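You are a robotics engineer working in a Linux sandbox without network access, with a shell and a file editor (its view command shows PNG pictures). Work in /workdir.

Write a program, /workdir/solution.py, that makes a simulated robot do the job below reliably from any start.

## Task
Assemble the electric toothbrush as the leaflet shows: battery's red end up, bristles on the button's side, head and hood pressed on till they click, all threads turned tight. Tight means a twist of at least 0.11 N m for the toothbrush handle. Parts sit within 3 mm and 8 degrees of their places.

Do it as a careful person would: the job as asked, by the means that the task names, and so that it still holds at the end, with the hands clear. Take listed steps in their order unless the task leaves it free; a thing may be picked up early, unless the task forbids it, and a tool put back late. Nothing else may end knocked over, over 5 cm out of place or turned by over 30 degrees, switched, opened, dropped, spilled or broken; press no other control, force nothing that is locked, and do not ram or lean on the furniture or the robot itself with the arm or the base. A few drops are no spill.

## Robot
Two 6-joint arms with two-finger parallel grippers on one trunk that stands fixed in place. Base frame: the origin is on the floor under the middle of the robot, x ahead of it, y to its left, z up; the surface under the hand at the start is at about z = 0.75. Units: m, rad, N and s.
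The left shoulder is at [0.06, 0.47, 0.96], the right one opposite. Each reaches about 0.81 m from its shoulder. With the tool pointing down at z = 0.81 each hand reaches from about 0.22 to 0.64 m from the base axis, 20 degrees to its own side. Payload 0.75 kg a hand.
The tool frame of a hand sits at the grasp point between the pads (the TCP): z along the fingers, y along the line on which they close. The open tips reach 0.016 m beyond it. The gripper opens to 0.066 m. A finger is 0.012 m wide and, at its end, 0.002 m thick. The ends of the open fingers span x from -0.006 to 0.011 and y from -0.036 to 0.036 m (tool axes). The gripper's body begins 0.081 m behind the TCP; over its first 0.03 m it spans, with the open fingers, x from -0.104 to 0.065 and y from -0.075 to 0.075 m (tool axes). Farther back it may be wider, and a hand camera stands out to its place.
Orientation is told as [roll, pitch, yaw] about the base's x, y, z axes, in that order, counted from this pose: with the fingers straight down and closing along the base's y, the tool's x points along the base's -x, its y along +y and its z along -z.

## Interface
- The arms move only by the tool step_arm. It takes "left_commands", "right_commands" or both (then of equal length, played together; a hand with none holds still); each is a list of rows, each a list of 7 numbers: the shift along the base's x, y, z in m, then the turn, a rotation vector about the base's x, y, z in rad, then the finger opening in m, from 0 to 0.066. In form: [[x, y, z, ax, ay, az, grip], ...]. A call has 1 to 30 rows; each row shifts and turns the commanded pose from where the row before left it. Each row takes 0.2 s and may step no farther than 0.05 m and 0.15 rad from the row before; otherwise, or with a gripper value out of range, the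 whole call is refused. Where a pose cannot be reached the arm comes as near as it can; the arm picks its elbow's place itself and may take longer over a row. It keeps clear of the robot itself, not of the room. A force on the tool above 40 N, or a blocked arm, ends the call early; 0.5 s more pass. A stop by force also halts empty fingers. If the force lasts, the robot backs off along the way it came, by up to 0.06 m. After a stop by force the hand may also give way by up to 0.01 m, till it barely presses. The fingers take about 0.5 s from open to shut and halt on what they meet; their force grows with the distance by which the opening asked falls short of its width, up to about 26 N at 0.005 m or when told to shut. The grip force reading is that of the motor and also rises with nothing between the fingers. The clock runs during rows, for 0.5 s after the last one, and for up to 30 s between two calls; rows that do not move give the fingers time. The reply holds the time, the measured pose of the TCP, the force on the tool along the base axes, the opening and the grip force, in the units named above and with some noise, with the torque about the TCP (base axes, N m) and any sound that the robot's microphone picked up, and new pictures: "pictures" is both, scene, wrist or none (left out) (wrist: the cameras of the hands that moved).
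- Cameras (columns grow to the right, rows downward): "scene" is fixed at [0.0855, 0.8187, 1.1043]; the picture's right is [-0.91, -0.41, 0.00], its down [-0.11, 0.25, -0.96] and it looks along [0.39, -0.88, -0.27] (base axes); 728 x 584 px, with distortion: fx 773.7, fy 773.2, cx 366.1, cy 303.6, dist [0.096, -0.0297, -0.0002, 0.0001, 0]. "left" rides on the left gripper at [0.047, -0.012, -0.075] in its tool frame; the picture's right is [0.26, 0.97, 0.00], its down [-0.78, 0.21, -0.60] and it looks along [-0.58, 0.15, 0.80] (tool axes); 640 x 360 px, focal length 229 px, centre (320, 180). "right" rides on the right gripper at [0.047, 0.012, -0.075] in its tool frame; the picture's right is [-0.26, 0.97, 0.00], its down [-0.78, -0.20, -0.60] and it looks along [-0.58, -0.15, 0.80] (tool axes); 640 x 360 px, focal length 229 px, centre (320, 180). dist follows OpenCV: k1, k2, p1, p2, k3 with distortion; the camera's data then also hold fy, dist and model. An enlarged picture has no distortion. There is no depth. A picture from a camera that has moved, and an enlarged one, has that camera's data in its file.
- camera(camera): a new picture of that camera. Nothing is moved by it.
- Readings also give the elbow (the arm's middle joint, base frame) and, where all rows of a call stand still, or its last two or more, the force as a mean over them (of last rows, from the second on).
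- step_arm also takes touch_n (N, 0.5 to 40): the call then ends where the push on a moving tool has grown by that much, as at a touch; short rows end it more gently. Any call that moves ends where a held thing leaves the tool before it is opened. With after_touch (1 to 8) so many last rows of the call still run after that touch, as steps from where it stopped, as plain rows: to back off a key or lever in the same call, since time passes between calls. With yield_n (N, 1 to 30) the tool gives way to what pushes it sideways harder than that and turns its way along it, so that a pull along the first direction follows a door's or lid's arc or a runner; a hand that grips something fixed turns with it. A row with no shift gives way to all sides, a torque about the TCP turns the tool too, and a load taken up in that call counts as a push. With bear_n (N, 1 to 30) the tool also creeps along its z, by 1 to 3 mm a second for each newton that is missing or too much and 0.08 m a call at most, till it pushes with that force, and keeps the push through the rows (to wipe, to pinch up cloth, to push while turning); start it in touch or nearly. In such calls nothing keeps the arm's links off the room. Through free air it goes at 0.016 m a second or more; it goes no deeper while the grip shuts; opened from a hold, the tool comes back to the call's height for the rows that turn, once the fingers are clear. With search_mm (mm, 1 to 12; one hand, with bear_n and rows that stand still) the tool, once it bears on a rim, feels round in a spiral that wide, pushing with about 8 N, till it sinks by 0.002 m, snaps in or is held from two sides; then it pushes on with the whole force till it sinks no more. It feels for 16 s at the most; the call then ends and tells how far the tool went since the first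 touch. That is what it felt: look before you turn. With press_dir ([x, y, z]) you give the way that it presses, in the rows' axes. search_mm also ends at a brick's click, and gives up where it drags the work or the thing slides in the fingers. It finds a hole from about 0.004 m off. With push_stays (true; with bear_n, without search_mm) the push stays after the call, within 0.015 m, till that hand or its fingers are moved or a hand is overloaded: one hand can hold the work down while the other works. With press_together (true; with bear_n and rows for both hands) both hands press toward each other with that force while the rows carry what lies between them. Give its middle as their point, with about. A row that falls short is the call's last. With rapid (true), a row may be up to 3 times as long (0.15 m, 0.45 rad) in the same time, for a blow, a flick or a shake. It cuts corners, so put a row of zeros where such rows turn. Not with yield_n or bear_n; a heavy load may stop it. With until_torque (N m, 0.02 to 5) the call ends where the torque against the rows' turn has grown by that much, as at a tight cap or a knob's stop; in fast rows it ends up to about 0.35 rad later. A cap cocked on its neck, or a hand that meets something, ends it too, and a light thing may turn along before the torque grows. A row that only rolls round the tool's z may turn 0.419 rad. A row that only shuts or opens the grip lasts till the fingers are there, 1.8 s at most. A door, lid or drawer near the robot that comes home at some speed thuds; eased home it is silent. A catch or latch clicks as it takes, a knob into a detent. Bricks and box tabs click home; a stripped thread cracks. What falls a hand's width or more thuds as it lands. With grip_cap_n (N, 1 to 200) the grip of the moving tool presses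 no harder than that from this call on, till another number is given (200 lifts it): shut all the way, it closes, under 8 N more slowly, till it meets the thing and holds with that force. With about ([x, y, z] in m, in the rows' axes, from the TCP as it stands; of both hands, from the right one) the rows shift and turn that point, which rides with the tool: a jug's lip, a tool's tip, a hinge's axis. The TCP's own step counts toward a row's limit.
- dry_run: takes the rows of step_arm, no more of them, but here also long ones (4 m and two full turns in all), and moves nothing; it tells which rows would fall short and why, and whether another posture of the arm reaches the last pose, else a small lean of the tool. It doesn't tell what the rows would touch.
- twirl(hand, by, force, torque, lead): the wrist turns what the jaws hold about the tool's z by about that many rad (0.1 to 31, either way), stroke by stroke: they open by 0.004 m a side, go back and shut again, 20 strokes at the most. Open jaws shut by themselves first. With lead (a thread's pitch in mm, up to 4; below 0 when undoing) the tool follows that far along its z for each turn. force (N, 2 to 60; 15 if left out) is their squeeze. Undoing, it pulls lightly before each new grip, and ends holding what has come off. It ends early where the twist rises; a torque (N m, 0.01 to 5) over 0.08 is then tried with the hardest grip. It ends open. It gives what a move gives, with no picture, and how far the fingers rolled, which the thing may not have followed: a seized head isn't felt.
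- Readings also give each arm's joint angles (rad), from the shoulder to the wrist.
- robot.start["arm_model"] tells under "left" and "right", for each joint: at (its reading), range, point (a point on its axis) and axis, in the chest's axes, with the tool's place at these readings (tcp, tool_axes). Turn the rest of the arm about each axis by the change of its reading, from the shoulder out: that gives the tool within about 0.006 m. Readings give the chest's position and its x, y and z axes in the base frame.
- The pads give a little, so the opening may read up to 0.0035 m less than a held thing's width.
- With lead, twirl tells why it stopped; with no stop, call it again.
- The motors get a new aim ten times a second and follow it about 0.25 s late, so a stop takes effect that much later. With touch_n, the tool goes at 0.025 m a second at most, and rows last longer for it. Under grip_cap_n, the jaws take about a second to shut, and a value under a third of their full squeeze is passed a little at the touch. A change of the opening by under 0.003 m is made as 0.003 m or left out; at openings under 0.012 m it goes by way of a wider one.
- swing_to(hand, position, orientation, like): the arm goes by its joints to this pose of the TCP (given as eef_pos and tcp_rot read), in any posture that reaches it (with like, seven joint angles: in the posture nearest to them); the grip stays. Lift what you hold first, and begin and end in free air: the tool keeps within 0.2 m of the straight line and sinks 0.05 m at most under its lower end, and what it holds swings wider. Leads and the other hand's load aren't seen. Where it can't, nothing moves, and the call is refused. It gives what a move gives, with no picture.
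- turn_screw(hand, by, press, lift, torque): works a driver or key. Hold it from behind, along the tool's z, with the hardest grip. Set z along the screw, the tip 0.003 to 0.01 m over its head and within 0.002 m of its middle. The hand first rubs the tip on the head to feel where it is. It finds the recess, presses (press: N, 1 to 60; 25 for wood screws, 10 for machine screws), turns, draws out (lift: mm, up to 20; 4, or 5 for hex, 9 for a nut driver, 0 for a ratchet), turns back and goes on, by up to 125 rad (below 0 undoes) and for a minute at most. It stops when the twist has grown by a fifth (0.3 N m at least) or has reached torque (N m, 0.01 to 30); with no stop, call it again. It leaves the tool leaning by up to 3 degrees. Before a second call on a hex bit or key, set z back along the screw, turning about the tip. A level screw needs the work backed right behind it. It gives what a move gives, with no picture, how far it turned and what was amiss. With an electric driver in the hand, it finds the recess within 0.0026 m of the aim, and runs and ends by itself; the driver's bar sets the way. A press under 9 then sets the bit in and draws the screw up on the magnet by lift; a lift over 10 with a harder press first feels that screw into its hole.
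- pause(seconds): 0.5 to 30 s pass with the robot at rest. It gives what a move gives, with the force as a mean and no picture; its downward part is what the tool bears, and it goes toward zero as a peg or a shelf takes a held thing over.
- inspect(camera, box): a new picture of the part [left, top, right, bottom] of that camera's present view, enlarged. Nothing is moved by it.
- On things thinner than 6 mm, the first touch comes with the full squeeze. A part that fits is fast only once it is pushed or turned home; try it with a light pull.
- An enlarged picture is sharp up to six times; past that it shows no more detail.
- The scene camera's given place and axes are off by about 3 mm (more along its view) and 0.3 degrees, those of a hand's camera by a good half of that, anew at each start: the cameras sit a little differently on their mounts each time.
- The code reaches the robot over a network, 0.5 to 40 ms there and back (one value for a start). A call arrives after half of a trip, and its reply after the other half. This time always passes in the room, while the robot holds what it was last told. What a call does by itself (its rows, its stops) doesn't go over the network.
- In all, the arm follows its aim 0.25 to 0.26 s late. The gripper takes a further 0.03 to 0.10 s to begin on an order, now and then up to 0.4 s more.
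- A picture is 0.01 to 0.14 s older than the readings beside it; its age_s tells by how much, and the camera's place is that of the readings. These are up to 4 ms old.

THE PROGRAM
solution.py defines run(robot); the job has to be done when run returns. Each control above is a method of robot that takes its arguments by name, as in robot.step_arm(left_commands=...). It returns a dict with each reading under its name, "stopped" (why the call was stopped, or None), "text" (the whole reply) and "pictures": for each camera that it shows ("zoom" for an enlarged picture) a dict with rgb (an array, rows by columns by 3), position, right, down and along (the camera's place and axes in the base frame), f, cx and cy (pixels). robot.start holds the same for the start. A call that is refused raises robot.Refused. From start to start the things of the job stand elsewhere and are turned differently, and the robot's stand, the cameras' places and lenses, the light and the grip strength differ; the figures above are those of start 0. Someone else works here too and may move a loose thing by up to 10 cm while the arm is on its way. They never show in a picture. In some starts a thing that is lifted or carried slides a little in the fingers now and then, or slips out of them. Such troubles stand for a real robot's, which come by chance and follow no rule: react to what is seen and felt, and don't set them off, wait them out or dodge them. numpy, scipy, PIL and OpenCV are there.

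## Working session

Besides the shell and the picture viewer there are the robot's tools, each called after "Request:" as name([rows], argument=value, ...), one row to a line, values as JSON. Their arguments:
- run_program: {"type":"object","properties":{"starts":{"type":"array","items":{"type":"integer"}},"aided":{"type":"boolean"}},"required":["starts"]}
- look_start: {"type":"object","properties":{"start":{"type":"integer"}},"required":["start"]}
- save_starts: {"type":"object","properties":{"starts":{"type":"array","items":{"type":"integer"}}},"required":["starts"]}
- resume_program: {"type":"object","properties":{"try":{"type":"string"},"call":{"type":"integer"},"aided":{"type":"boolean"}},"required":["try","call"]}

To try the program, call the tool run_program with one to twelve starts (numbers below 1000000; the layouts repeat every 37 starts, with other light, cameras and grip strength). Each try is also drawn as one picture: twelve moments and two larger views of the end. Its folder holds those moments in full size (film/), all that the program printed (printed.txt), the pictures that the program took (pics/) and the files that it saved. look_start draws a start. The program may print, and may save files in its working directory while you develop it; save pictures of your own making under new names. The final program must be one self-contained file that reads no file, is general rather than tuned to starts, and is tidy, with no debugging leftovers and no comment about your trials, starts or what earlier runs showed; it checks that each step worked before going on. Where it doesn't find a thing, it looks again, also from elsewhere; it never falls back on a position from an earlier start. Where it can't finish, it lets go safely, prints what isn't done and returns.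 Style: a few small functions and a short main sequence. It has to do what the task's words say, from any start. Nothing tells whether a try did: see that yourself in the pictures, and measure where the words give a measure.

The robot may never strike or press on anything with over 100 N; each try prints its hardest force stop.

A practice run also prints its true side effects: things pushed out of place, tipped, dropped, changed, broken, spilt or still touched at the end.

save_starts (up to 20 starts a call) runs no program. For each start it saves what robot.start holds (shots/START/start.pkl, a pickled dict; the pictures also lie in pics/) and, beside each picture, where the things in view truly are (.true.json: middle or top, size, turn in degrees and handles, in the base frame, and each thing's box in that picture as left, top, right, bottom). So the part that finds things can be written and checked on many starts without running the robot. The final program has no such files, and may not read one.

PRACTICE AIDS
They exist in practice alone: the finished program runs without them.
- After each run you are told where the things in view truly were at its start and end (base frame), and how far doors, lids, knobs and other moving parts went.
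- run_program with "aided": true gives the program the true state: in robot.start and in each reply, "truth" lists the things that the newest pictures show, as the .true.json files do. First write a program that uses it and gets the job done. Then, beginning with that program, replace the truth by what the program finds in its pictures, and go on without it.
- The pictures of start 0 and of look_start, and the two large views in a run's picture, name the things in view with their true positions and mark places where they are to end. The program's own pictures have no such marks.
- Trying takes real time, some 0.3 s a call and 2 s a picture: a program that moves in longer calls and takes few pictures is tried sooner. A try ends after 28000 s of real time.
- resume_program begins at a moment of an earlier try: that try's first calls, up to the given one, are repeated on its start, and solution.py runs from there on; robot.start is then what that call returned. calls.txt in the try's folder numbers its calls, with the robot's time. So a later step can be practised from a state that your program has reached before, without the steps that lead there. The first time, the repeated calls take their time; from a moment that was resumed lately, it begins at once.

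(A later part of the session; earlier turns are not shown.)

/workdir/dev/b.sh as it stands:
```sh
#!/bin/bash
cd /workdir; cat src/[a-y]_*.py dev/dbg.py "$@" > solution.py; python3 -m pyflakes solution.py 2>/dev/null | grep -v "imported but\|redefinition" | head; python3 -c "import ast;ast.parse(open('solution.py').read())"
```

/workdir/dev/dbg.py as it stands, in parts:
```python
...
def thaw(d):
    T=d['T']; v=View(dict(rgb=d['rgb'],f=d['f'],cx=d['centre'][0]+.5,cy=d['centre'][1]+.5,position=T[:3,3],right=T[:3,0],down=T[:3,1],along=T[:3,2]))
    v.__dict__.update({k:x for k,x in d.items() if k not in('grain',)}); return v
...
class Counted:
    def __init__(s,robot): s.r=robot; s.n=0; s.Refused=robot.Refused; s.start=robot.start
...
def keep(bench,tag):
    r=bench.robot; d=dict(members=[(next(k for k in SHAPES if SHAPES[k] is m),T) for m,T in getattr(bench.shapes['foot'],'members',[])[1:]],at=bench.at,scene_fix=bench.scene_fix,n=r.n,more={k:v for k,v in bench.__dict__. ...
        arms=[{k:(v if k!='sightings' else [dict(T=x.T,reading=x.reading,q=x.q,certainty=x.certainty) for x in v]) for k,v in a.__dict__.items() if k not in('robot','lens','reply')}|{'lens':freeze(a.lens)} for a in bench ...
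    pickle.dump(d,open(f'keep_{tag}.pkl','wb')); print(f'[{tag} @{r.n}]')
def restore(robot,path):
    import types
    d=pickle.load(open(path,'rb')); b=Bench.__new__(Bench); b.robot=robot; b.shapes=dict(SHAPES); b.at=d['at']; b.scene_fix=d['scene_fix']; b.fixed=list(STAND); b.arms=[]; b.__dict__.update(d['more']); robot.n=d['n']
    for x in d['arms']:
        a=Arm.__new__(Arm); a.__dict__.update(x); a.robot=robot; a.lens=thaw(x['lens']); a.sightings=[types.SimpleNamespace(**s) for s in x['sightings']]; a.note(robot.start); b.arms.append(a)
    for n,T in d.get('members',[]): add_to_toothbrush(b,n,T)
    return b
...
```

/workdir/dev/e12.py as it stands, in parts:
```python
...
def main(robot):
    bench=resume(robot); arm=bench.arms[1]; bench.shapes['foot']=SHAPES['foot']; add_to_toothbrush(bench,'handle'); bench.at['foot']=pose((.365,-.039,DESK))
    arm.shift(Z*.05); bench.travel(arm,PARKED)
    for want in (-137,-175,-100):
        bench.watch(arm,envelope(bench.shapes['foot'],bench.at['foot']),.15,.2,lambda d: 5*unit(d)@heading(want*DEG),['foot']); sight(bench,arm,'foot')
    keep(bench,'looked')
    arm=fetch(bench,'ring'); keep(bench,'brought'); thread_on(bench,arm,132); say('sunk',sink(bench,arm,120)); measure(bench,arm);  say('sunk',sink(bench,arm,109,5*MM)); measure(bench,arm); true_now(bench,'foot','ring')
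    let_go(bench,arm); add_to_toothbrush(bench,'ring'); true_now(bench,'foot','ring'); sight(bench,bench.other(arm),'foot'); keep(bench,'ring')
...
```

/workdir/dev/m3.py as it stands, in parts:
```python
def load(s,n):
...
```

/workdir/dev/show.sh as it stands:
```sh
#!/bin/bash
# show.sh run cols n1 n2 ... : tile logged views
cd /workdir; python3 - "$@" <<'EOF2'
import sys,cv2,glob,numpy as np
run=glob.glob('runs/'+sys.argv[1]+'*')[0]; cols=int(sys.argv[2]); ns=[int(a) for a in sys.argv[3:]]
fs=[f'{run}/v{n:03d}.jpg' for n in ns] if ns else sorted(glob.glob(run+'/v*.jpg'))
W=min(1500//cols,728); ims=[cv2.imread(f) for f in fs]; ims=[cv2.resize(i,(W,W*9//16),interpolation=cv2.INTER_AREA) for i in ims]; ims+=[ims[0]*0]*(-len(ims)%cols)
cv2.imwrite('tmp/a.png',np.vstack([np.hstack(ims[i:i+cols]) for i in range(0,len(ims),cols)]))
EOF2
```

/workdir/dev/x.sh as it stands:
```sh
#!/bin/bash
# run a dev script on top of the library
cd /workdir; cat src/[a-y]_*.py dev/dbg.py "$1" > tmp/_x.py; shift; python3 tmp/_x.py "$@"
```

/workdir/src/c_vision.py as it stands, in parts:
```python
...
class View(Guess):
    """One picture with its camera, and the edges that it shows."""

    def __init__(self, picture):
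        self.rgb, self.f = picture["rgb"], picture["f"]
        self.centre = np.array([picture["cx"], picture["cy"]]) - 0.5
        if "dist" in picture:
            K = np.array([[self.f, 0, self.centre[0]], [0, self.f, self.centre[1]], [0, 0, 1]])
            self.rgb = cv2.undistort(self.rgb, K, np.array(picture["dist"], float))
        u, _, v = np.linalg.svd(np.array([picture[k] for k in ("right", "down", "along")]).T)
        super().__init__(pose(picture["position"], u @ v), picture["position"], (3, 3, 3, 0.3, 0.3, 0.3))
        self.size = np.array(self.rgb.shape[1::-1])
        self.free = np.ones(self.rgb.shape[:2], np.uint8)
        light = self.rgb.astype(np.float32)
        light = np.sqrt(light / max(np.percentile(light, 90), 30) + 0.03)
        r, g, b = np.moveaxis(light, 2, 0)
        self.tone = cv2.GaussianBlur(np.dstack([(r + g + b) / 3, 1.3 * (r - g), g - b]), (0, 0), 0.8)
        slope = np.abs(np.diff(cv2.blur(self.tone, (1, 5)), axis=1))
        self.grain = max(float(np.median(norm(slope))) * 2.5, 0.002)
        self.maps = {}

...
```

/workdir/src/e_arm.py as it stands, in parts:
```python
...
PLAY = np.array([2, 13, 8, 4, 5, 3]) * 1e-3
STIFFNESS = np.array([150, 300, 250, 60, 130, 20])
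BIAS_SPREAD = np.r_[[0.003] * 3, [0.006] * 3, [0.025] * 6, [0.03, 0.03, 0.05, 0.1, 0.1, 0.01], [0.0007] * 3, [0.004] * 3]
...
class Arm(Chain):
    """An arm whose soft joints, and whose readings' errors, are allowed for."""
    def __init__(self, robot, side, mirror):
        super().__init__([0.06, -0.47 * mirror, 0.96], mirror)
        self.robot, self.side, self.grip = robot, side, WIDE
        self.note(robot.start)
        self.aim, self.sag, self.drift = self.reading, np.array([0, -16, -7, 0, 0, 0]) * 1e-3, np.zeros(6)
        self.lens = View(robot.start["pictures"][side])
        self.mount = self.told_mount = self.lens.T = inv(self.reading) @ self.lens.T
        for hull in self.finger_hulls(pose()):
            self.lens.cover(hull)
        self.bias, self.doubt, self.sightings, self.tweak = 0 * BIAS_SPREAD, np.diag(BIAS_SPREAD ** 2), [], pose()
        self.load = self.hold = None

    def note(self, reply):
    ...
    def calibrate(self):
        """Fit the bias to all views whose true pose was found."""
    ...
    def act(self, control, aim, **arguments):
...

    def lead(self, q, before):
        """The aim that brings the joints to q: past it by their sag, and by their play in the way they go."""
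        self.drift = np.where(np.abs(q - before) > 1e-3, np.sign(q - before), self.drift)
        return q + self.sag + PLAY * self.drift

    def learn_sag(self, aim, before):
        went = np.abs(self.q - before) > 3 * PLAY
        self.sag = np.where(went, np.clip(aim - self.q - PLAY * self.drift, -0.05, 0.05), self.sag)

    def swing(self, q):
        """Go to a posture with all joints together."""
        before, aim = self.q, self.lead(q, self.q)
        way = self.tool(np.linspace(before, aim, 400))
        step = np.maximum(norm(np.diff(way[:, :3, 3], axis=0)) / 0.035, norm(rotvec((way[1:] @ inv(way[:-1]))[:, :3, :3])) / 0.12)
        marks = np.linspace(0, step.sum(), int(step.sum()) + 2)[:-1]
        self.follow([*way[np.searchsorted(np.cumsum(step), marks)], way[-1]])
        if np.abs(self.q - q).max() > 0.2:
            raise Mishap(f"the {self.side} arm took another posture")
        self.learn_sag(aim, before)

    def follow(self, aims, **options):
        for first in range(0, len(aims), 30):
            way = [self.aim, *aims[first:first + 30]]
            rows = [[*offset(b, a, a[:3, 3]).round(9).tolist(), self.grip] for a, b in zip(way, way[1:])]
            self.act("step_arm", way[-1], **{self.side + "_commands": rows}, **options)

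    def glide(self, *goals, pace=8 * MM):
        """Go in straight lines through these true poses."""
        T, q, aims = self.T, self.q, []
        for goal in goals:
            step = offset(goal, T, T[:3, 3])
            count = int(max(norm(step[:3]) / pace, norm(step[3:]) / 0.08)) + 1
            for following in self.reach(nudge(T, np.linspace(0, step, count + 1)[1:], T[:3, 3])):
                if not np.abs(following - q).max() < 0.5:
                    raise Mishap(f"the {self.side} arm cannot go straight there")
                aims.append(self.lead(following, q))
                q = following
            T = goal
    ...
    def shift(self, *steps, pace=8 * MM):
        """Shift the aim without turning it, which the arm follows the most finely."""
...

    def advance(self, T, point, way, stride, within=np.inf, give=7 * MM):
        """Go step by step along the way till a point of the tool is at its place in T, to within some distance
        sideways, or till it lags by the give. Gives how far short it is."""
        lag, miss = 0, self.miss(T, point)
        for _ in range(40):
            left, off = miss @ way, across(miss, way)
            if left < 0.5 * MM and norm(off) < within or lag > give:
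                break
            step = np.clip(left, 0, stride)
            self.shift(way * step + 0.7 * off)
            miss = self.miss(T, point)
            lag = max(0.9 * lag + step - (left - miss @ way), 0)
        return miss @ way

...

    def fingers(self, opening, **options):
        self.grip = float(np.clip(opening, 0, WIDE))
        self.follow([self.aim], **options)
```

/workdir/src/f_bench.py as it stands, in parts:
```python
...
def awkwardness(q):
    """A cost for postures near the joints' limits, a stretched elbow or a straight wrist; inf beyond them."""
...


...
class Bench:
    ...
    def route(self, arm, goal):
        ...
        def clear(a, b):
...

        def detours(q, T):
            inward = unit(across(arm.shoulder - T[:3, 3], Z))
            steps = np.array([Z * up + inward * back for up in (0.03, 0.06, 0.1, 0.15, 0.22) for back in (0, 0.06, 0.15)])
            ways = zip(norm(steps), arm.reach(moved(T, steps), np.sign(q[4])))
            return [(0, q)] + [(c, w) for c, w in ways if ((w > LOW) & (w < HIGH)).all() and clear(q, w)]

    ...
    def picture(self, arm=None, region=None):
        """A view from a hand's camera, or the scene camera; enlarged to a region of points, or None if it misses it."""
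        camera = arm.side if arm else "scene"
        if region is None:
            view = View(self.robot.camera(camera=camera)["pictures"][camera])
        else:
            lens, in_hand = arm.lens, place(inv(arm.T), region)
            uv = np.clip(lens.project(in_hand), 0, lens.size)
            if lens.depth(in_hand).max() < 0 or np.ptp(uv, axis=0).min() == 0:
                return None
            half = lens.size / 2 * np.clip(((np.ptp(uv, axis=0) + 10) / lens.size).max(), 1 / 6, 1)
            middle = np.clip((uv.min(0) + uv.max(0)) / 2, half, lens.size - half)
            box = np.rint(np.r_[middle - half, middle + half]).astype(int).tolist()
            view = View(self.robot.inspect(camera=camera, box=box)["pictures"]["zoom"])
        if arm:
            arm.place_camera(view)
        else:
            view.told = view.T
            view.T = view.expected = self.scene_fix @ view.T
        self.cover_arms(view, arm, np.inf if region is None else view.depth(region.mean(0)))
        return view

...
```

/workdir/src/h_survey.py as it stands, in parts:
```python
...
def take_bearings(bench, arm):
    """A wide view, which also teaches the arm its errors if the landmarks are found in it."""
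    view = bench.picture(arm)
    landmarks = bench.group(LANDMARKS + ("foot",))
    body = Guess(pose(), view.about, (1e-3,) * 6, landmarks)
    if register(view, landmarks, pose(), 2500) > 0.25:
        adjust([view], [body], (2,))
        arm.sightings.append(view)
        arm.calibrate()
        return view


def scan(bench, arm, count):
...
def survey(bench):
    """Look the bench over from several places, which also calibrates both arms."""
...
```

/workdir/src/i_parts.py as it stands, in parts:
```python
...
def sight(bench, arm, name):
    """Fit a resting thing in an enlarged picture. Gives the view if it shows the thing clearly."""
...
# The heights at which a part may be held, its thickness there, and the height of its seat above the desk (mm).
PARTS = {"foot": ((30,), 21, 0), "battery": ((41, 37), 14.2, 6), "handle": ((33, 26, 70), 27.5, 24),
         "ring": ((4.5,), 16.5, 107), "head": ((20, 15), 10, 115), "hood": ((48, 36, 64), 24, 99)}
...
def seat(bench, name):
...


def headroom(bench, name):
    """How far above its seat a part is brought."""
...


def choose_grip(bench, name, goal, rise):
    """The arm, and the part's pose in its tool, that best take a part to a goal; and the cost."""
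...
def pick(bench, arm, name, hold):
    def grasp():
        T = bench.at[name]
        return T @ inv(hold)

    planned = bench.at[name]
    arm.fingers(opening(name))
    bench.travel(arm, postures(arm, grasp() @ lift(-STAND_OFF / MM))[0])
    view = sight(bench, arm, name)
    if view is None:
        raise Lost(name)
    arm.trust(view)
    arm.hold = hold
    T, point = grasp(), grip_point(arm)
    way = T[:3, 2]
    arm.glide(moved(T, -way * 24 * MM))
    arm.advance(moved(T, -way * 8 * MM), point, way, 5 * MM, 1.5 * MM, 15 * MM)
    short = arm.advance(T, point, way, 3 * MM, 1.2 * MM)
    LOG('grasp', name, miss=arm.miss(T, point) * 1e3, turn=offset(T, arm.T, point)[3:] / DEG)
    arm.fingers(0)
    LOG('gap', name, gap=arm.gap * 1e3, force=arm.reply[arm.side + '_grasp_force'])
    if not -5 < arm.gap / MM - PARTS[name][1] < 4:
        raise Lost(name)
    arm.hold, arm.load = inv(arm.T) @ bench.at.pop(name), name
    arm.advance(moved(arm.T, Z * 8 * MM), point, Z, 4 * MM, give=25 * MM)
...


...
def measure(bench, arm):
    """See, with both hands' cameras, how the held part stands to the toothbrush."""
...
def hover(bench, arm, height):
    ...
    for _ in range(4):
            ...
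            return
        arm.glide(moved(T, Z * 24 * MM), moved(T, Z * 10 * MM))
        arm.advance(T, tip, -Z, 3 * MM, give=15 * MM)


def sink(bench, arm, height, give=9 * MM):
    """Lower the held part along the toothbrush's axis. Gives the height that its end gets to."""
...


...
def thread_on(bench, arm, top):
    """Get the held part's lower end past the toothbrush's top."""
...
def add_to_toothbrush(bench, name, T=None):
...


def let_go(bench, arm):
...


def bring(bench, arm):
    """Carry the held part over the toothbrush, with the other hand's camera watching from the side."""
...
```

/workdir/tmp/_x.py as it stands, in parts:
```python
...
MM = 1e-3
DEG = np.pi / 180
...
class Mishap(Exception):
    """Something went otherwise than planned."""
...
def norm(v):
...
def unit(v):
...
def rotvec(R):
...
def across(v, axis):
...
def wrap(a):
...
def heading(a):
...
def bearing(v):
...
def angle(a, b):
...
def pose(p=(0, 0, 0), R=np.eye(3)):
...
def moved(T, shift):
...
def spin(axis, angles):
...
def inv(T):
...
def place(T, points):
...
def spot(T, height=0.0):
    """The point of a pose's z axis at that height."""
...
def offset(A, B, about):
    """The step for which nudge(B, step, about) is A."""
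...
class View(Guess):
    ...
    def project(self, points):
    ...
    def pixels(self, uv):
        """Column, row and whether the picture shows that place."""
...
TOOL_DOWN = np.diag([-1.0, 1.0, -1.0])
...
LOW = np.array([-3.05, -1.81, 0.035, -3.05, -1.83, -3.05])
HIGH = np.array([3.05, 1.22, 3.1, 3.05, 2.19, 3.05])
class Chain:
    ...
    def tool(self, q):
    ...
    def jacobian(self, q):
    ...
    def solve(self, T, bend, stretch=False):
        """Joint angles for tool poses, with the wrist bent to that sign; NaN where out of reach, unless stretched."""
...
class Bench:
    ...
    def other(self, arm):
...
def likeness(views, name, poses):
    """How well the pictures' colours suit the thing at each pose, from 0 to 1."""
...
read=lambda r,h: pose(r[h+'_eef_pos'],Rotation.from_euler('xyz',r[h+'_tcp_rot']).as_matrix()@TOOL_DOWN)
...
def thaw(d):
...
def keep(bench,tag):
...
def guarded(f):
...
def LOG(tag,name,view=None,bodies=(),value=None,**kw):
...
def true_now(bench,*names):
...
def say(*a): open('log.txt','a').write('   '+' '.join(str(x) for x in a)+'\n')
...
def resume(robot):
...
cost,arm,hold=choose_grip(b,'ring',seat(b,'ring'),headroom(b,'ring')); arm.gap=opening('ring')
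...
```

View /workdir/tmp/a.png

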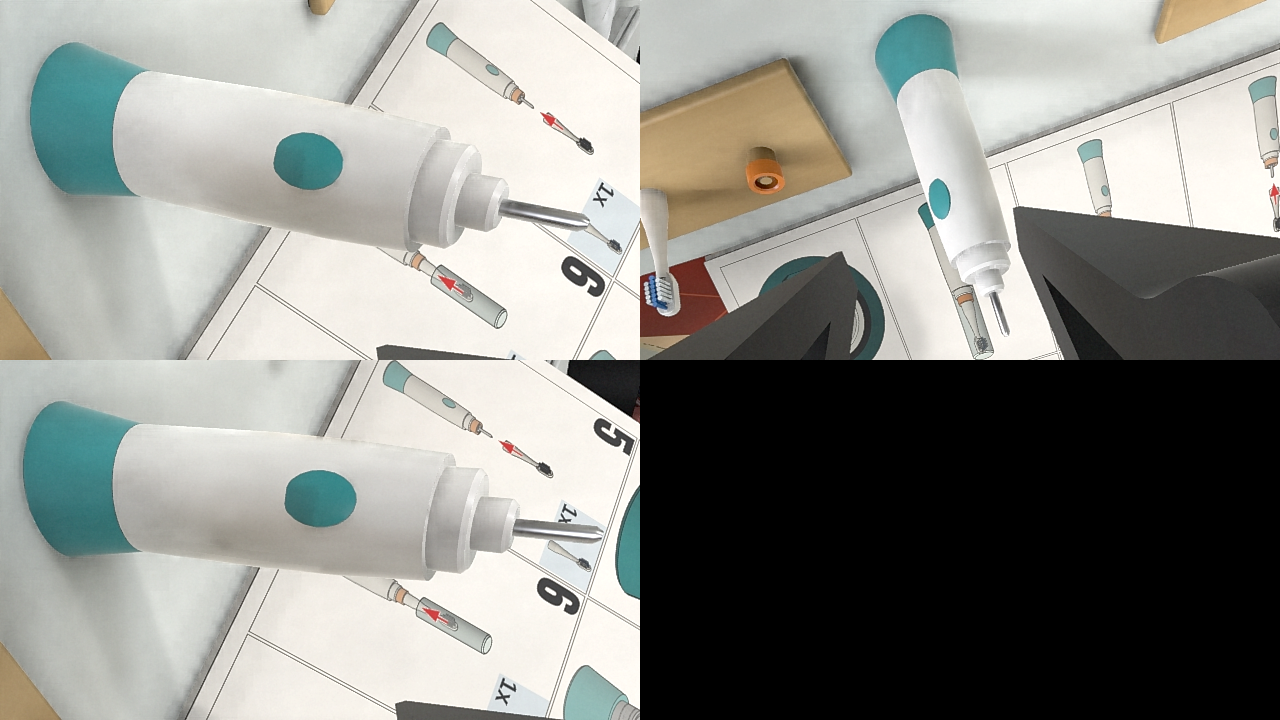

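```bash
cd /workdir && python3 - <<'EOF'
p='src/e_arm.py'; s=open(p).read()
a=s.index('    def swing(self, q):'); b=s.index('    def follow(')
s=s[:a]+'''    def swing(self, q):
        """Go to a posture with all joints together."""
        before, aim = self.q, self.lead(q, self.q)
        way = np.linspace(before, aim, 400)
        if before[4] * aim[4] < 0:
            first, last = np.flatnonzero(np.abs(way[:, 4]) < 0.25)[[0, -1]]
            self.sweep(way[:first + 1])
            self.flip_wrist(way[last])
            way = way[last:]
        self.sweep(way)
        if np.abs(self.q - q).max() > 0.2:
            raise Mishap(f"the {self.side} arm took another posture")
        self.learn_sag(aim, before)

    def flip_wrist(self, q):
        T = self.tool(q)
        self.act("swing_to", T, hand=self.side, position=T[:3, 3].tolist(), like=np.insert(q, 2, 0).tolist(),
                 orientation=Rotation.from_matrix(T[:3, :3] @ TOOL_DOWN).as_euler("xyz").tolist())

    def sweep(self, postures):
        """Follow a fine line of postures in rows of even length."""
        way = np.concatenate([[self.aim], self.tool(postures)])
        shifts, turns = np.diff(way[:, :3, 3], axis=0), rotvec((way[1:] @ inv(way[:-1]))[:, :3, :3])
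        rows = np.cumsum(np.maximum(norm(shifts) / 0.035, norm(turns) / 0.12))
        marks = np.linspace(0, rows[-1], int(rows[-1]) + 2)[1:-1]
        self.follow([*way[1 + np.searchsorted(rows, marks)], way[-1]])

'''+s[b:]
s=s.replace('''        before, aim = self.q, self.lead(q, self.q)
        way = np.linspace(before, aim, 400)
        if before[4] * aim[4] < 0:''','''        before, aim = self.q, self.lead(q, self.q)
        way = np.linspace(self.aimed(), aim, 400)
        if way[0, 4] * aim[4] < 0:''')
s=s.replace('''    def lead(self, q, before):''','''    def aimed(self):
        """The joint angles that the motors aim for."""
        q = self.solve(self.aim, np.sign(self.q[4]), stretch=True)
        return self.q + wrap(q - self.q)

    def lead(self, q, before):''')
open(p,'w').write(s)
p='src/f_bench.py'; s=open(p).read()
s=s.replace("if ((w > LOW) & (w < HIGH)).all() and clear(q, w)]","if np.isfinite(awkwardness(w)) and clear(q, w)]")
open(p,'w').write(s)
EOF
cat > dev/t.py <<'EOF'
for n in range(3):
    v,B=pickle.load(open(f'runs/030_start42/v{n:03d}.pkl','rb')); v=thaw(v); F=B[0][0]; c=spot(F)
    az=np.arange(-180,180,1.)*DEG; zs=np.arange(44,68,.5)
    for r in (13.3,13.8,14.3):
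        P=c+(heading(az)[:,None]*r+Z*(zs+24)[:,None])*MM
        u,w,seen=v.pixels(v.project(P)); face=(heading(az)@unit(across(v.T[:3,3]-c,Z))>.3)[:,None]
        t=v.tone[w,u]; m=seen&face&(t[...,1]<-.15)
        A=az[m.any(1)]/DEG; Zs=zs[m.any(0)]
        print(n,r,'eye',round(bearing(v.T[:3,3]-c)/DEG),'el',round(90-angle(v.T[:3,3]-c-Z*.08,Z)/DEG),'az',A.min(),A.max(),round(bearing((heading(az)*m.sum(1)[:,None]).sum(0))/DEG,1),'z',Zs.min(),Zs.max(),m.sum())
EOF
dev/x.sh dev/t.py
sed -i 's/^    arm.shift(Z\*.05); bench.travel(arm,PARKED)$//; /for want in/d; /bench.watch(arm,envelope/d; /looked/d' dev/e12.py; sed -i "s/; bench.shapes\['foot'\]=SHAPES.*//" dev/e12.py; dev/b.sh dev/e12.py
```

```text
0 13.3 eye -132 el 23 az -161.0 -115.0 -137.7 z 44.5 60.0 1161
0 13.8 eye -132 el 23 az -159.0 -116.00000000000001 -137.5 z 44.5 60.5 1103
0 14.3 eye -132 el 23 az -158.0 -117.0 -137.3 z 45.0 60.5 1057
1 13.3 eye -176 el 26 az -159.0 -105.0 -134.0 z 44.5 60.0 1267
1 13.8 eye -176 el 26 az -160.0 -112.0 -136.8 z 44.5 60.5 1155
1 14.3 eye -176 el 26 az -160.0 -104.0 -137.9 z 45.0 60.5 1104
2 13.3 eye -130 el 18 az -161.0 -116.00000000000001 -138.0 z 44.5 60.0 1150
2 13.8 eye -130 el 18 az -160.0 -116.00000000000001 -137.7 z 44.5 60.0 1095
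2 14.3 eye -130 el 18 az -158.0 -117.0 -137.3 z 45.0 60.5 1053
```

Request:
resume_program(try="030_start42", call=272, aided=true)

```text
start 42: the program ran to its end; ended at 324 s after 6 calls; force stops 0; side effects: none; picture: runs/031_start42/film.png
truly, at the start (base frame, m): toothbrush foot middle [0.369, -0.039, 0.768], turned -75.0 degrees; toothbrush battery middle [0.357, 0.152, 0.783], turned 74.0 degrees; colour ring middle [0.384, -0.124, 0.77], turned -90.0 degrees; toothbrush handle middle [0.33, 0.083, 0.771], turned -3.0 degrees; brush head middle [0.383, -0.184, 0.79], turned -90.0 degrees; toothbrush hood middle [0.299, -0.263, 0.762], turned -7.0 degrees; toothbrush leaflet middle [0.549, 0.005, 0.883], turned -87.0 degrees; battery board middle [0.359, 0.145, 0.767], turned -85.0 degrees; brush head board middle [0.384, -0.184, 0.762], turned -90.0 degrees; hand soap pump middle [0.726, -0.186, 0.937], slid to -0.0 (shut 0.0, open 0.013); hand soap bottle collar middle [0.734, -0.193, 0.836], turned -132.0 degrees; pointed cap middle [0.727, -0.065, 0.841], turned -90.0 degrees; hand soap bottle middle [0.734, -0.193, 0.828], turned -132.0 degrees; round cap middle [0.733, -0.099, 0.829], turned -82.0 degrees; saline bottle middle [0.727, -0.065, 0.787], turned -90.0 degrees; cooling lotion bottle middle [0.733, -0.099, 0.788], turned -82.0 degrees
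truly, at the end (base frame, m): toothbrush foot middle [0.365, -0.039, 0.768], turned 101.0 degrees; colour ring middle [0.384, -0.124, 0.77], turned -90.0 degrees; toothbrush handle middle [0.365, -0.039, 0.828], turned -47.0 degrees; brush head middle [0.383, -0.184, 0.79], turned -90.0 degrees; toothbrush hood middle [0.299, -0.263, 0.762], turned -7.0 degrees; brush head board middle [0.384, -0.184, 0.762], turned -90.0 degrees; toothbrush leaflet middle [0.549, 0.005, 0.883], turned -87.0 degrees; battery board middle [0.359, 0.145, 0.767], turned -85.0 degrees; saline bottle middle [0.727, -0.065, 0.787], turned -90.0 degrees; cooling lotion bottle middle [0.733, -0.099, 0.788], turned -82.0 degrees; pointed cap middle [0.727, -0.065, 0.841], turned -90.0 degrees; round cap middle [0.733, -0.099, 0.829], turned -82.0 degrees; hand soap bottle middle [0.734, -0.193, 0.828], turned -132.0 degrees; hand soap bottle collar middle [0.734, -0.193, 0.836], turned -132.0 degrees; hand soap pump middle [0.726, -0.186, 0.937], slid to -0.0 (shut 0.0, open 0.013); sprayer top middle [0.795, -0.015, 0.798], turned -80.0 degrees
truly, parts that move: hand soap pump slides from 0 (shut) to 13 (open) mm: -0 at the start, -0 to -0 on the way, -0 at the end; sprayer button slides from 0 (shut) to 4 (open) mm: -0 at the start, -0 to -0 on the way, -0 at the end
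from 030_start42/keep_looked.pkl 0.004
EXC Lost('ring') [('run', 1497), ('main', 1550), ('fetch', 1546), ('pick', 1304)]
```

```bash
cd /workdir && cat runs/031_start42/log.txt | sed 's/, /,/g'
```

```text
   grip ring right 1.62 0
0 sight ring 0.52
```

```bash
cd /workdir && cat > dev/t.py <<'EOF'
v,B=pickle.load(open(f'runs/031_start42/v000.pkl','rb')); v=thaw(v); print(spot(B[0][0]),spot(B[0][1]),likeness([v],'ring',B[0][0][None]))
p=place(B[0][0],(0,0,.004)); p=p+.008*unit(across(v.T[:3,3]-p,Z)); u,w,_=v.pixels(v.project(p)); print(v.tone[w,u],v.rgb[w,u])
EOF
dev/x.sh dev/t.py; dev/show.sh 031 2 0
```

```text
[ 0.385 -0.124  0.766] [ 0.386 -0.123  0.766] [0.]
[0.724 0.053 0.046] [52 46 40]
```

View /workdir/runs/031_start42/v000.jpg

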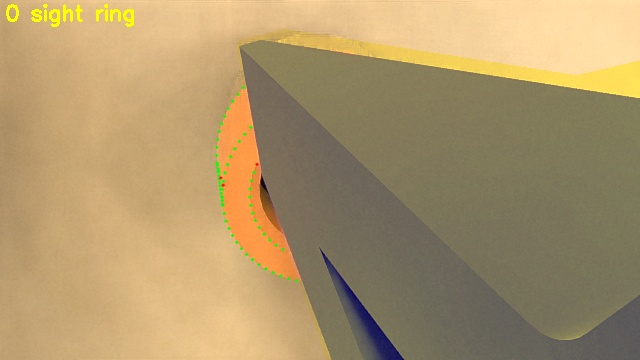

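```bash
cd /workdir && cat > dev/t.py <<'EOF'
v,B=pickle.load(open(f'runs/031_start42/v000.pkl','rb')); v=thaw(v)
d=pickle.load(open('runs/030_start42/keep_looked.pkl','rb')); a=d['arms'][1]
print(place(a['mount']@inv(v.T),spot(B[0][0],.0045))*1e3, v.q, a['sag'], a['drift'])
EOF
dev/x.sh dev/t.py; tail -7 runs/031_start42/calls.txt
```

```text
[-7.205 19.378 25.04 ] [ 0.775  0.637  1.531  0.014  0.991 -0.204] [-0.023 -0.017 -0.007 -0.05  -0.05   0.018] [-1.  1.  1.  1. -1.  1.]
272 316.8 s inspect
273 318.2 s step_arm
274 319.4 s step_arm
275 320.7 s step_arm
276 321.9 s swing_to
277 324.2 s step_arm
278 324.2 s inspect
```

```bash
cd /workdir && python3 - <<'EOF'
p='src/e_arm.py'; s=open(p).read()
s=s.replace("np.clip(aim - self.q - PLAY * self.drift, -0.05, 0.05)","np.clip(aim - self.q - PLAY * self.drift, -SAG, SAG)")
s=s.replace("STIFFNESS = np.array([150, 300, 250, 60, 130, 20])","SAG = np.array([3, 40, 25, 12, 12, 3]) * 1e-3\nSTIFFNESS = np.array([150, 220, 220, 60, 130, 20])")
s=s.replace("self.follow([*way[1 + np.searchsorted(rows, marks)], way[-1]])","self.follow([*way[1 + np.searchsorted(rows, marks)], way[-1], way[-1]])")
open(p,'w').write(s)
p='src/i_parts.py'; s=open(p).read()
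s=s.replace('"handle": ((33, 26, 70), 27.5, 24)','"handle": ((30, 23, 70), 27.5, 24)')
open(p,'w').write(s)
EOF
sed -i 's/^    bench=resume(robot); arm=bench.arms\[1\]/&; arm.sag=np.array([0,-.016,-.007,0,0,0])/' dev/e12.py; dev/b.sh dev/e12.py
```

```text
(no output)
```

Request:
resume_program(try="030_start42", call=272, aided=true)

```text
start 42: the program ran to its end; ended at 325 s after 6 calls; force stops 0; side effects: none; picture: runs/032_start42/film.png
truly, at the start (base frame, m): toothbrush foot middle [0.369, -0.039, 0.768], turned -75.0 degrees; toothbrush battery middle [0.357, 0.152, 0.783], turned 74.0 degrees; colour ring middle [0.384, -0.124, 0.77], turned -90.0 degrees; toothbrush handle middle [0.33, 0.083, 0.771], turned -3.0 degrees; brush head middle [0.383, -0.184, 0.79], turned -90.0 degrees; toothbrush hood middle [0.299, -0.263, 0.762], turned -7.0 degrees; toothbrush leaflet middle [0.549, 0.005, 0.883], turned -87.0 degrees; battery board middle [0.359, 0.145, 0.767], turned -85.0 degrees; brush head board middle [0.384, -0.184, 0.762], turned -90.0 degrees; hand soap pump middle [0.726, -0.186, 0.937], slid to -0.0 (shut 0.0, open 0.013); hand soap bottle collar middle [0.734, -0.193, 0.836], turned -132.0 degrees; pointed cap middle [0.727, -0.065, 0.841], turned -90.0 degrees; hand soap bottle middle [0.734, -0.193, 0.828], turned -132.0 degrees; round cap middle [0.733, -0.099, 0.829], turned -82.0 degrees; saline bottle middle [0.727, -0.065, 0.787], turned -90.0 degrees; cooling lotion bottle middle [0.733, -0.099, 0.788], turned -82.0 degrees
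truly, at the end (base frame, m): toothbrush foot middle [0.365, -0.039, 0.768], turned 101.0 degrees; colour ring middle [0.384, -0.124, 0.77], turned -90.0 degrees; toothbrush handle middle [0.365, -0.039, 0.828], turned -47.0 degrees; brush head middle [0.383, -0.184, 0.79], turned -90.0 degrees; toothbrush hood middle [0.299, -0.263, 0.762], turned -7.0 degrees; brush head board middle [0.384, -0.184, 0.762], turned -90.0 degrees; toothbrush leaflet middle [0.549, 0.005, 0.883], turned -87.0 degrees; battery board middle [0.359, 0.145, 0.767], turned -85.0 degrees; saline bottle middle [0.727, -0.065, 0.787], turned -90.0 degrees; cooling lotion bottle middle [0.733, -0.099, 0.788], turned -82.0 degrees; pointed cap middle [0.727, -0.065, 0.841], turned -90.0 degrees; round cap middle [0.733, -0.099, 0.829], turned -82.0 degrees; hand soap bottle middle [0.734, -0.193, 0.828], turned -132.0 degrees; hand soap bottle collar middle [0.734, -0.193, 0.836], turned -132.0 degrees; hand soap pump middle [0.726, -0.186, 0.937], slid to -0.0 (shut 0.0, open 0.013); sprayer top middle [0.795, -0.015, 0.798], turned -80.0 degrees
truly, parts that move: hand soap pump slides from 0 (shut) to 13 (open) mm: -0 at the start, -0 to -0 on the way, -0 at the end; sprayer button slides from 0 (shut) to 4 (open) mm: -0 at the start, -0 to -0 on the way, -0 at the end
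from 030_start42/keep_looked.pkl 0.004
EXC Lost('ring') [('run', 1498), ('main', 1551), ('fetch', 1547), ('pick', 1305)]
```

```bash
cd /workdir && cat runs/032_start42/log.txt | sed 's/, /,/g'
```

```text
   grip ring right 1.62 0
0 sight ring 0.65
```

```bash
cd /workdir && cat > dev/t.py <<'EOF'
v,B=pickle.load(open(f'runs/032_start42/v000.pkl','rb')); v=thaw(v)
d=pickle.load(open('runs/030_start42/keep_looked.pkl','rb')); a=d['arms'][1]
print(place(a['mount']@inv(v.T),spot(B[0][0],.0045))*1e3, v.q,likeness([v],'ring',B[0][0][None]))
p=place(B[0][0],(0,0,.004)); p=p+.008*unit(across(v.T[:3,3]-p,Z)); u,w,_=v.pixels(v.project(p)); print(v.tone[w,u],v.rgb[w,u])
EOF
dev/x.sh dev/t.py
```

```text
[-12.832   2.528  23.668] [ 0.792  0.635  1.534  0.051  1.026 -0.225] [0.041]
[0.854 0.431 0.315] [131  66  24]
```

View /workdir/runs/032_start42/v000.jpg

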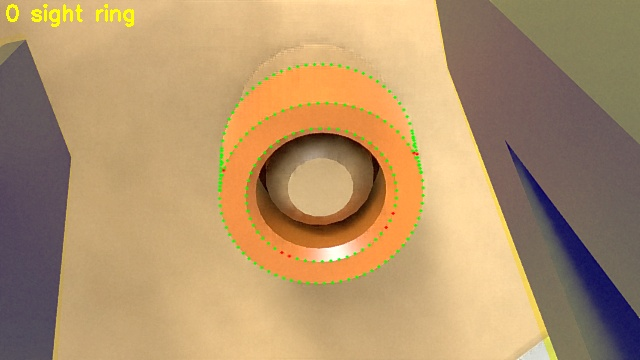

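```bash
cd /workdir && cat > dev/e13.py <<'EOF'
def main(robot):
    bench=resume(robot); arm=bench.arms[1]
    def tell(tag,q): print(tag,((arm.solve(arm.reading,np.sign(arm.q[4]))-q)*1e3).round(0))
    a=np.array([.6,.0,1.9,0,.3,0]); b=np.array([.6,.0,1.9,0,-.3,0]); c=np.array([.7,.2,1.6,.1,.9,.3])
    for k in range(2):
        arm.flip_wrist(a); tell('swing a',a); arm.follow([arm.aim]*2); tell('still',a)
        arm.sweep(np.linspace(a,c,100)); tell('sweep c',c)
        arm.sweep(np.linspace(c,a,100)); tell('sweep a',a)
        arm.flip_wrist(b); tell('swing b',b); arm.follow([arm.aim]*2); tell('still',b)
        d=b+(0,.1,-.1,0,-.5,0); arm.sweep(np.linspace(b,d,100)); tell('sweep d',d); arm.sweep(np.linspace(d,b,100)); tell('sweep b',b)
    print(arm.reply['text'][-300:])
run=guarded(main)
EOF
dev/b.sh dev/e13.py
```

```text
(no output)
```

Request:
resume_program(try="013_start49", call=27, aided=true)

```text
start 49: the program ran to its end; ended at 69 s after 16 calls; force stops 0; side effects: none; picture: runs/033_start49/film.png
truly, at the start (base frame, m): toothbrush foot middle [0.515, -0.012, 0.768], turned -79.0 degrees; toothbrush battery middle [0.429, 0.125, 0.783], turned -31.0 degrees; colour ring middle [0.474, -0.092, 0.77], turned -94.0 degrees; toothbrush handle middle [0.481, 0.13, 0.771], turned -130.0 degrees; brush head middle [0.469, -0.152, 0.79], turned -94.0 degrees; toothbrush hood middle [0.507, -0.153, 0.77], turned -111.0 degrees; battery board middle [0.461, 0.14, 0.767], turned -118.0 degrees; brush head board middle [0.47, -0.152, 0.762], turned -94.0 degrees; toothbrush leaflet middle [0.665, -0.01, 0.883], turned -90.0 degrees; right desk drawer middle [0.49, -0.003, 0.649], slid to 0.0 (shut 0.0, open 0.35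)
truly, at the end (base frame, m): toothbrush foot middle [0.515, -0.012, 0.768], turned -79.0 degrees; toothbrush battery middle [0.429, 0.125, 0.783], turned -31.0 degrees; colour ring middle [0.474, -0.092, 0.77], turned -94.0 degrees; toothbrush handle middle [0.481, 0.13, 0.771], turned -130.0 degrees; brush head middle [0.469, -0.152, 0.79], turned -94.0 degrees; toothbrush hood middle [0.507, -0.153, 0.77], turned -111.0 degrees; toothbrush leaflet middle [0.665, -0.01, 0.883], turned -90.0 degrees; brush head board middle [0.47, -0.152, 0.762], turned -94.0 degrees
truly, parts that move: right desk drawer slides from 0 (shut) to 350 (open) mm: 0 at the start, 0 to 0 on the way, 0 at the end; left desk drawer slides from 0 (shut) to 350 (open) mm: 0 at the start, 0 to 0 on the way, 0 at the end; laptop lid turns from 0 (shut) to 135 (open) degrees: -0 at the start, -0 to -0 on the way, -0 at the end
from 013_start49/keep_survey.pkl 0.021
swing a [-1.  3. -1. -4. 12.  3.]
still [-1.  3. -0. -2. 11.  3.]
sweep c [-1.  7. 13. -3.  1.  1.]
sweep a [ 4. 31. -1.  7.  1. -2.]
swing b [  1.  27.   2.  11.  17. -14.]
still [ 0. 27.  1.  1. 10. -4.]
sweep d [ 2. 11. 13.  1.  4. -3.]
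sweep b [  1.  20.   9. -13.   3.  12.]
swing a [-0. 19. 10.  8.  0. -7.]
still [ 0. 19.  8. -2.  4.  0.]
sweep c [ 1. 11.  8. -4.  5.  3.]
sweep a [-0. 31. -7. -2. 11.  5.]
swing b [-1. 26.  0. -7.  5.  5.]
still [-1. 26.  1. -0.  4.  1.]
sweep d [ 0.  7.  9. -0. 10. -1.]
sweep b [ -1.  23.   4.  12.   3. -11.]
0.066
right_grasp_force: 0.1
right_joint angles: [0.599, 0.024, 0.0, 1.904, 0.016, -0.297, -0.014]
right_elbow: [0.115, -0.432, 1.258]
right joints allow a turn about the tool's z of: [2.967, -2.967]
chest position: [-0.0, 0.0002, 0.96]
chest axes: [[1.0, 0.0, 0.0], [0.0, 1.0, 0.0], [0.0, 0.0, 1.0]]
```

```bash
cd /workdir && python3 - <<'EOF'
p='src/e_arm.py'; s=open(p).read()
a=s.index('    def swing(self, q):'); b=s.index('    def follow(')
s=s[:a]+'''    def swing(self, q):
        """Go to a posture with all joints together, in legs short enough to be made directly."""
        before, aim = self.q, self.lead(q, self.q)
        legs = np.linspace(before, aim, int(np.abs((aim - before) / (0.7, 0.7, 0.9, 1.2, 1.2, 3)).max()) + 2)[1:]
        legs[:-1, 4] = np.copysign(np.maximum(np.abs(legs[:-1, 4]), 0.08), legs[:-1, 4])
        for leg, T in zip(legs, self.tool(legs)):
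            self.act("swing_to", T, hand=self.side, position=T[:3, 3].tolist(), like=np.insert(leg, 2, 0).tolist(),
                     orientation=Rotation.from_matrix(T[:3, :3] @ TOOL_DOWN).as_euler("xyz").tolist())
        self.learn_sag(aim, before)

'''+s[b:]
s=s.replace('''    def fingers(self, opening, **options):''','''    def bear(self, posture, force, point):
        """The aim that adds to a posture's aim a push straight down at a point of the tool."""
        T = self.tool(self.q)
        wrench = np.r_[-Z, np.cross(T[:3, :3] @ point, -Z)]
        return posture + np.multiply.outer(force, wrench @ self.jacobian(self.q) / STIFFNESS)

    def fingers(self, opening, **options):''')
s=s.replace("self.lens = View(robot.start[\"pictures\"][side])","self.lens = View(robot.start[\"pictures\"][side])")
open(p,'w').write(s)
p='src/c_vision.py'; s=open(p).read()
s=s.replace("    def __init__(self, picture):\n","    def __init__(self, picture, white=None):\n")
s=s.replace('''        light = self.rgb.astype(np.float32)
        light = np.sqrt(light / max(np.percentile(light, 90), 30) + 0.03)
''','''        self.white = white or max(float(np.percentile(self.rgb, 90)), 30)
        light = np.sqrt(self.rgb.astype(np.float32) / self.white + 0.03)
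''')
open(p,'w').write(s)
p='src/f_bench.py'; s=open(p).read()
s=s.replace('''box=box)["pictures"]["zoom"])''','''box=box)["pictures"]["zoom"], arm.white)''')
open(p,'w').write(s)
p='src/e_arm.py'; s=open(p).read()
s=s.replace("        self.load = self.hold = None\n","        self.load = self.hold = self.white = None\n")
open(p,'w').write(s)
p='src/h_survey.py'; s=open(p).read()
s=s.replace("        arm.calibrate()\n        return view\n","        arm.calibrate()\n        arm.white = np.median([view.white for view in arm.sightings])\n        return view\n")
open(p,'w').write(s)
p='dev/dbg.py'; s=open(p).read()
s=s.replace("right=T[:3,0],down=T[:3,1],along=T[:3,2]))","right=T[:3,0],down=T[:3,1],along=T[:3,2]),d.get('white'))")
s=s.replace("certainty=x.certainty)","certainty=x.certainty,white=getattr(x,'white',150))")
s=s.replace("a=Arm.__new__(Arm); ","a=Arm.__new__(Arm); a.white=None; ")
open(p,'w').write(s)
EOF
cat > dev/t.py <<'EOF'
for f in sorted(glob.glob('runs/01[0-3]*/survey.pkl'))[::2]:
    V,at=pickle.load(open(f,'rb')); print(f[5:16],[int(np.percentile(v['rgb'],90)) for v in V])
EOF
dev/x.sh dev/t.py
```

```text
010_start37 [133, 134, 150, 148, 157, 150, 125, 154, 146, 146, 140]
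011_start40 [156, 156, 173, 165, 152, 145, 163, 145, 170, 153, 134, 160]
011_start44 [143, 138, 139, 139, 125, 107, 90, 82, 102, 86, 152]
011_start49 [171, 156, 164, 165, 175, 178, 170, 191, 186, 184, 141, 177]
012_start42 [173, 144, 149, 135, 137, 137, 170, 175, 178, 164, 164, 178]
012_start45 [139, 140, 131, 148, 146, 142, 116, 149, 124, 137, 113, 153]
012_start48 [171, 171, 168, 171, 172, 168, 171, 154, 161, 153, 159, 185]
013_start42 [148, 135, 128, 138, 149, 172, 171, 152, 181, 147, 178]
013_start52 [169, 180, 168, 161, 167, 136, 152, 148, 163, 151, 153]
```

```bash
cd /workdir && sed -i 's/a.white=None; /a.white=160; /' dev/dbg.py && dev/b.sh dev/e12.py
```

```text
(no output)
```

Request:
resume_program(try="030_start42", call=272, aided=true)

```text
start 42: the program ran to its end; ended at 366 s after 64 calls; force stops 0; side effects: none; picture: runs/034_start42/film.png
truly, at the start (base frame, m): toothbrush foot middle [0.369, -0.039, 0.768], turned -75.0 degrees; toothbrush battery middle [0.357, 0.152, 0.783], turned 74.0 degrees; colour ring middle [0.384, -0.124, 0.77], turned -90.0 degrees; toothbrush handle middle [0.33, 0.083, 0.771], turned -3.0 degrees; brush head middle [0.383, -0.184, 0.79], turned -90.0 degrees; toothbrush hood middle [0.299, -0.263, 0.762], turned -7.0 degrees; toothbrush leaflet middle [0.549, 0.005, 0.883], turned -87.0 degrees; battery board middle [0.359, 0.145, 0.767], turned -85.0 degrees; brush head board middle [0.384, -0.184, 0.762], turned -90.0 degrees; hand soap pump middle [0.726, -0.186, 0.937], slid to -0.0 (shut 0.0, open 0.013); hand soap bottle collar middle [0.734, -0.193, 0.836], turned -132.0 degrees; pointed cap middle [0.727, -0.065, 0.841], turned -90.0 degrees; hand soap bottle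 middle [0.734, -0.193, 0.828], turned -132.0 degrees; round cap middle [0.733, -0.099, 0.829], turned -82.0 degrees; saline bottle middle [0.727, -0.065, 0.787], turned -90.0 degrees; cooling lotion bottle middle [0.733, -0.099, 0.788], turned -82.0 degrees
truly, at the end (base frame, m): toothbrush foot middle [0.365, -0.038, 0.768], turned 101.0 degrees; colour ring middle [0.365, -0.039, 0.861], turned -99.0 degrees; toothbrush handle middle [0.365, -0.038, 0.828], turned -47.0 degrees; brush head middle [0.383, -0.184, 0.79], turned -89.0 degrees; toothbrush hood middle [0.299, -0.263, 0.762], turned -7.0 degrees; battery board middle [0.359, 0.145, 0.767], turned -85.0 degrees; toothbrush leaflet middle [0.549, 0.005, 0.883], turned -87.0 degrees; brush head board middle [0.383, -0.184, 0.762], turned -89.0 degrees; pointed cap middle [0.727, -0.065, 0.841], turned -90.0 degrees; round cap middle [0.733, -0.099, 0.829], turned -82.0 degrees; saline bottle middle [0.727, -0.065, 0.787], turned -90.0 degrees; cooling lotion bottle middle [0.733, -0.099, 0.788], turned -82.0 degrees; hand soap pump middle [0.726, -0.186, 0.937], slid to -0.0 (shut 0.0, open 0.013); hand soap bottle collar middle [0.734, -0.193, 0.836], turned -132.0 degrees; hand soap bottle middle [0.734, -0.193, 0.828], turned -132.0 degrees; leather pouch middle [0.753, 0.098, 0.789]
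truly, parts that move: hand soap pump slides from 0 (shut) to 13 (open) mm: -0 at the start, -0 to -0 on the way, -0 at the end
from 030_start42/keep_looked.pkl 0.004
[brought @306]
[ring @336]
```

```bash
cd /workdir && cat runs/034_start42/log.txt | sed 's/, /,/g'
```

```text
   grip ring right 1.62 0
0 sight ring 0.68
   adv 9.7/1.3 4.5/0.8 0.2/0.6
   adv 5.4/0.5 3.2/1.1 0.5/1.4 -1.9/2.3 -2.8/2.1 -4.0/0.5
- grasp ring miss=[0.4,0.3,4.0] turn=[0.6,-0.55,-0.43]
- gap ring gap=15.5 force=33.2
   adv 7.9/0.4 7.9/1.7 6.1/2.4 3.3/0.9 1.6/0.8 -0.4/1.0
   adv 27.1/0.1 18.7/0.2 10.9/0.7 2.3/0.7 -0.3/1.0
1 load ring 0.66 change=[0.1,-0.5,-2.7,0.4,-0.4,0.0]
2 measure ring [0.61,0.63]
3 measure ring [0.61,0.63] change=[-0.19,-0.02,0.33,-0.13,-0.07,-0.01] off=[1.4,0.4,158.9] tilt=[-0.56,-0.11]
   adv 6.6/0.7 2.2/1.0 -0.1/1.1
4 measure ring [0.66,0.61]
5 measure ring [0.66,0.61] change=[-0.6,0.1,-1.9,0.3,-0.1,0.0] off=[0.3,-0.5,143.1] tilt=[-0.32,0.17]
   adv 15.8/0.5 14.1/1.0 11.3/1.1 6.7/0.8 5.9/0.1 3.0/0.3 -1.1/0.3
   adv 1.5/0.1 -0.5/0.3
   sunk 119.35644487246888
6 measure ring [0.67,0.6]
7 measure ring [0.67,0.6] change=[0.04,0.01,-0.39,-0.07,0.13,0.0] off=[-0.4,-0.4,119.9] tilt=[-0.25,0.11]
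   adv 7.7/1.4 3.7/0.8 3.5/0.3 3.4/1.2
   sunk 112.20618891417699
8 measure ring [0.63,0.57]
9 measure ring [0.63,0.57] change=[0.14,0.05,0.08,-0.06,0.15,0.0] off=[-0.2,-0.2,112.1] tilt=[-0.59,-0.57]
   truth [('foot',[0.365,-0.038,0.768],101.0,1),('ring',[0.365,-0.038,0.866],-98.0,0)]
   truth [('foot',[0.365,-0.038,0.768],101.0,0),('ring',[0.365,-0.039,0.861],-99.0,0)]
10 sight foot 0.44
```

```bash
cd /workdir && python3 - <<'EOF'
p='src/e_arm.py'; s=open(p).read()
s=s.replace('''    def lead(self, q, before):''','''    def aimed(self):
        """The joint angles that the motors aim for."""
        return self.q + wrap(self.solve(self.aim, np.sign(self.q[4]), stretch=True) - self.q)

    def lead(self, q, before):''')
a=s.index('    def advance('); b=s.index('    def bear(')
s=s[:a]+'''    def advance(self, T, point, way, stride, give=7 * MM):
        """Go step by step along the way till a point of the tool is at its place in T, or lags by the give."""
        lag, miss = 0, self.miss(T, point)
        for _ in range(40):
            left = miss @ way
            if left < 0.7 * MM or lag > give:
                break
            step = min(left, stride)
            self.shift(way * step + 0.7 * across(miss, way))
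            miss = self.miss(T, point)
            lag = max(0.9 * lag + step - (left - miss @ way), 0)

    def approach(self, T, point, way, within):
        """Bring a point of the tool to its place in T, arriving along the way, so that friction acts alike."""
        for _ in range(3):
            self.glide(moved(T, -way * 32 * MM), moved(T, -way * 20 * MM))
            self.advance(T, point, way, 3 * MM, 12 * MM)
            if norm(across(self.miss(T, point), way)) < within:
                break

'''+s[b:]
open(p,'w').write(s)
p='src/i_parts.py'; s=open(p).read()
a=s.index("    arm.glide(moved(T, -way * 24 * MM))"); b=s.index("    LOG('grasp'")
s=s[:a]+"    arm.approach(T, point, way, 2.2 * MM)\n"+s[b:]
s=s.replace('''        arm.glide(moved(T, Z * 24 * MM), moved(T, Z * 10 * MM))
        arm.advance(T, tip, -Z, 3 * MM, give=15 * MM)
''','''        arm.approach(T, tip, -Z, 2 * MM)
''')
open(p,'w').write(s)
EOF
cat > dev/e12.py <<'EOF'
def fetch(bench,name,goal=None):
    cost,arm,hold=choose_grip(bench,name,seat(bench,name) if goal is None else goal,headroom(bench,name)); say('grip',name,arm and arm.side,round(cost,2),arm and round(angle(hold[:3,2],-Z)/DEG))
    pick(bench,arm,name,hold); bring(bench,arm); return arm
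def push(bench,arm,forces):
    base=arm.aimed(); tip=spot(arm.hold); s=arm.side; data=[]; T0=arm.T
    for f in forces:
        arm.follow([arm.tool(arm.bear(base,f,tip))]*3); r=arm.reply
        say('f',f,'tip',((spot(arm.T@arm.hold)-spot(bench.at['foot']))*1e3).round(1),'rot',(offset(arm.T,T0,tip)[3:]/DEG).round(1),'F',r[s+'_force'],'gap',arm.gap,'dq',((arm.aimed()-arm.solve(arm.reading,np.sign(arm.q[4])))*1e3).round())
        data.append((arm.aimed(),arm.solve(arm.reading,np.sign(arm.q[4])),r[s+'_force'],r[s+'_moment'],s)); pickle.dump(data,open(f'data_{arm.load}.pkl','wb'))
        if f==max(forces): measure(bench,arm); true_now(bench,'foot',arm.load)
def main(robot):
    bench=resume(robot); bench.at['foot']=pose(spot(bench.at['foot']),spin(Z,-47*DEG))
    for a in bench.arms: a.sag=np.array([0,-.018,-.006,0,-.004,0])
    arm=fetch(bench,'head'); keep(bench,'brought'); thread_on(bench,arm,132); say('sunk',sink(bench,arm,115,6*MM)); measure(bench,arm); keep(bench,'down')
    push(bench,arm,[3,6,9,12,15,18,21,10,0])
    let_go(bench,arm); add_to_toothbrush(bench,'head'); true_now(bench,'foot','head'); sight(bench,bench.other(arm),'foot'); keep(bench,'head')
run=guarded(main)
EOF
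dev/b.sh dev/e12.py
```

```text
(no output)
```

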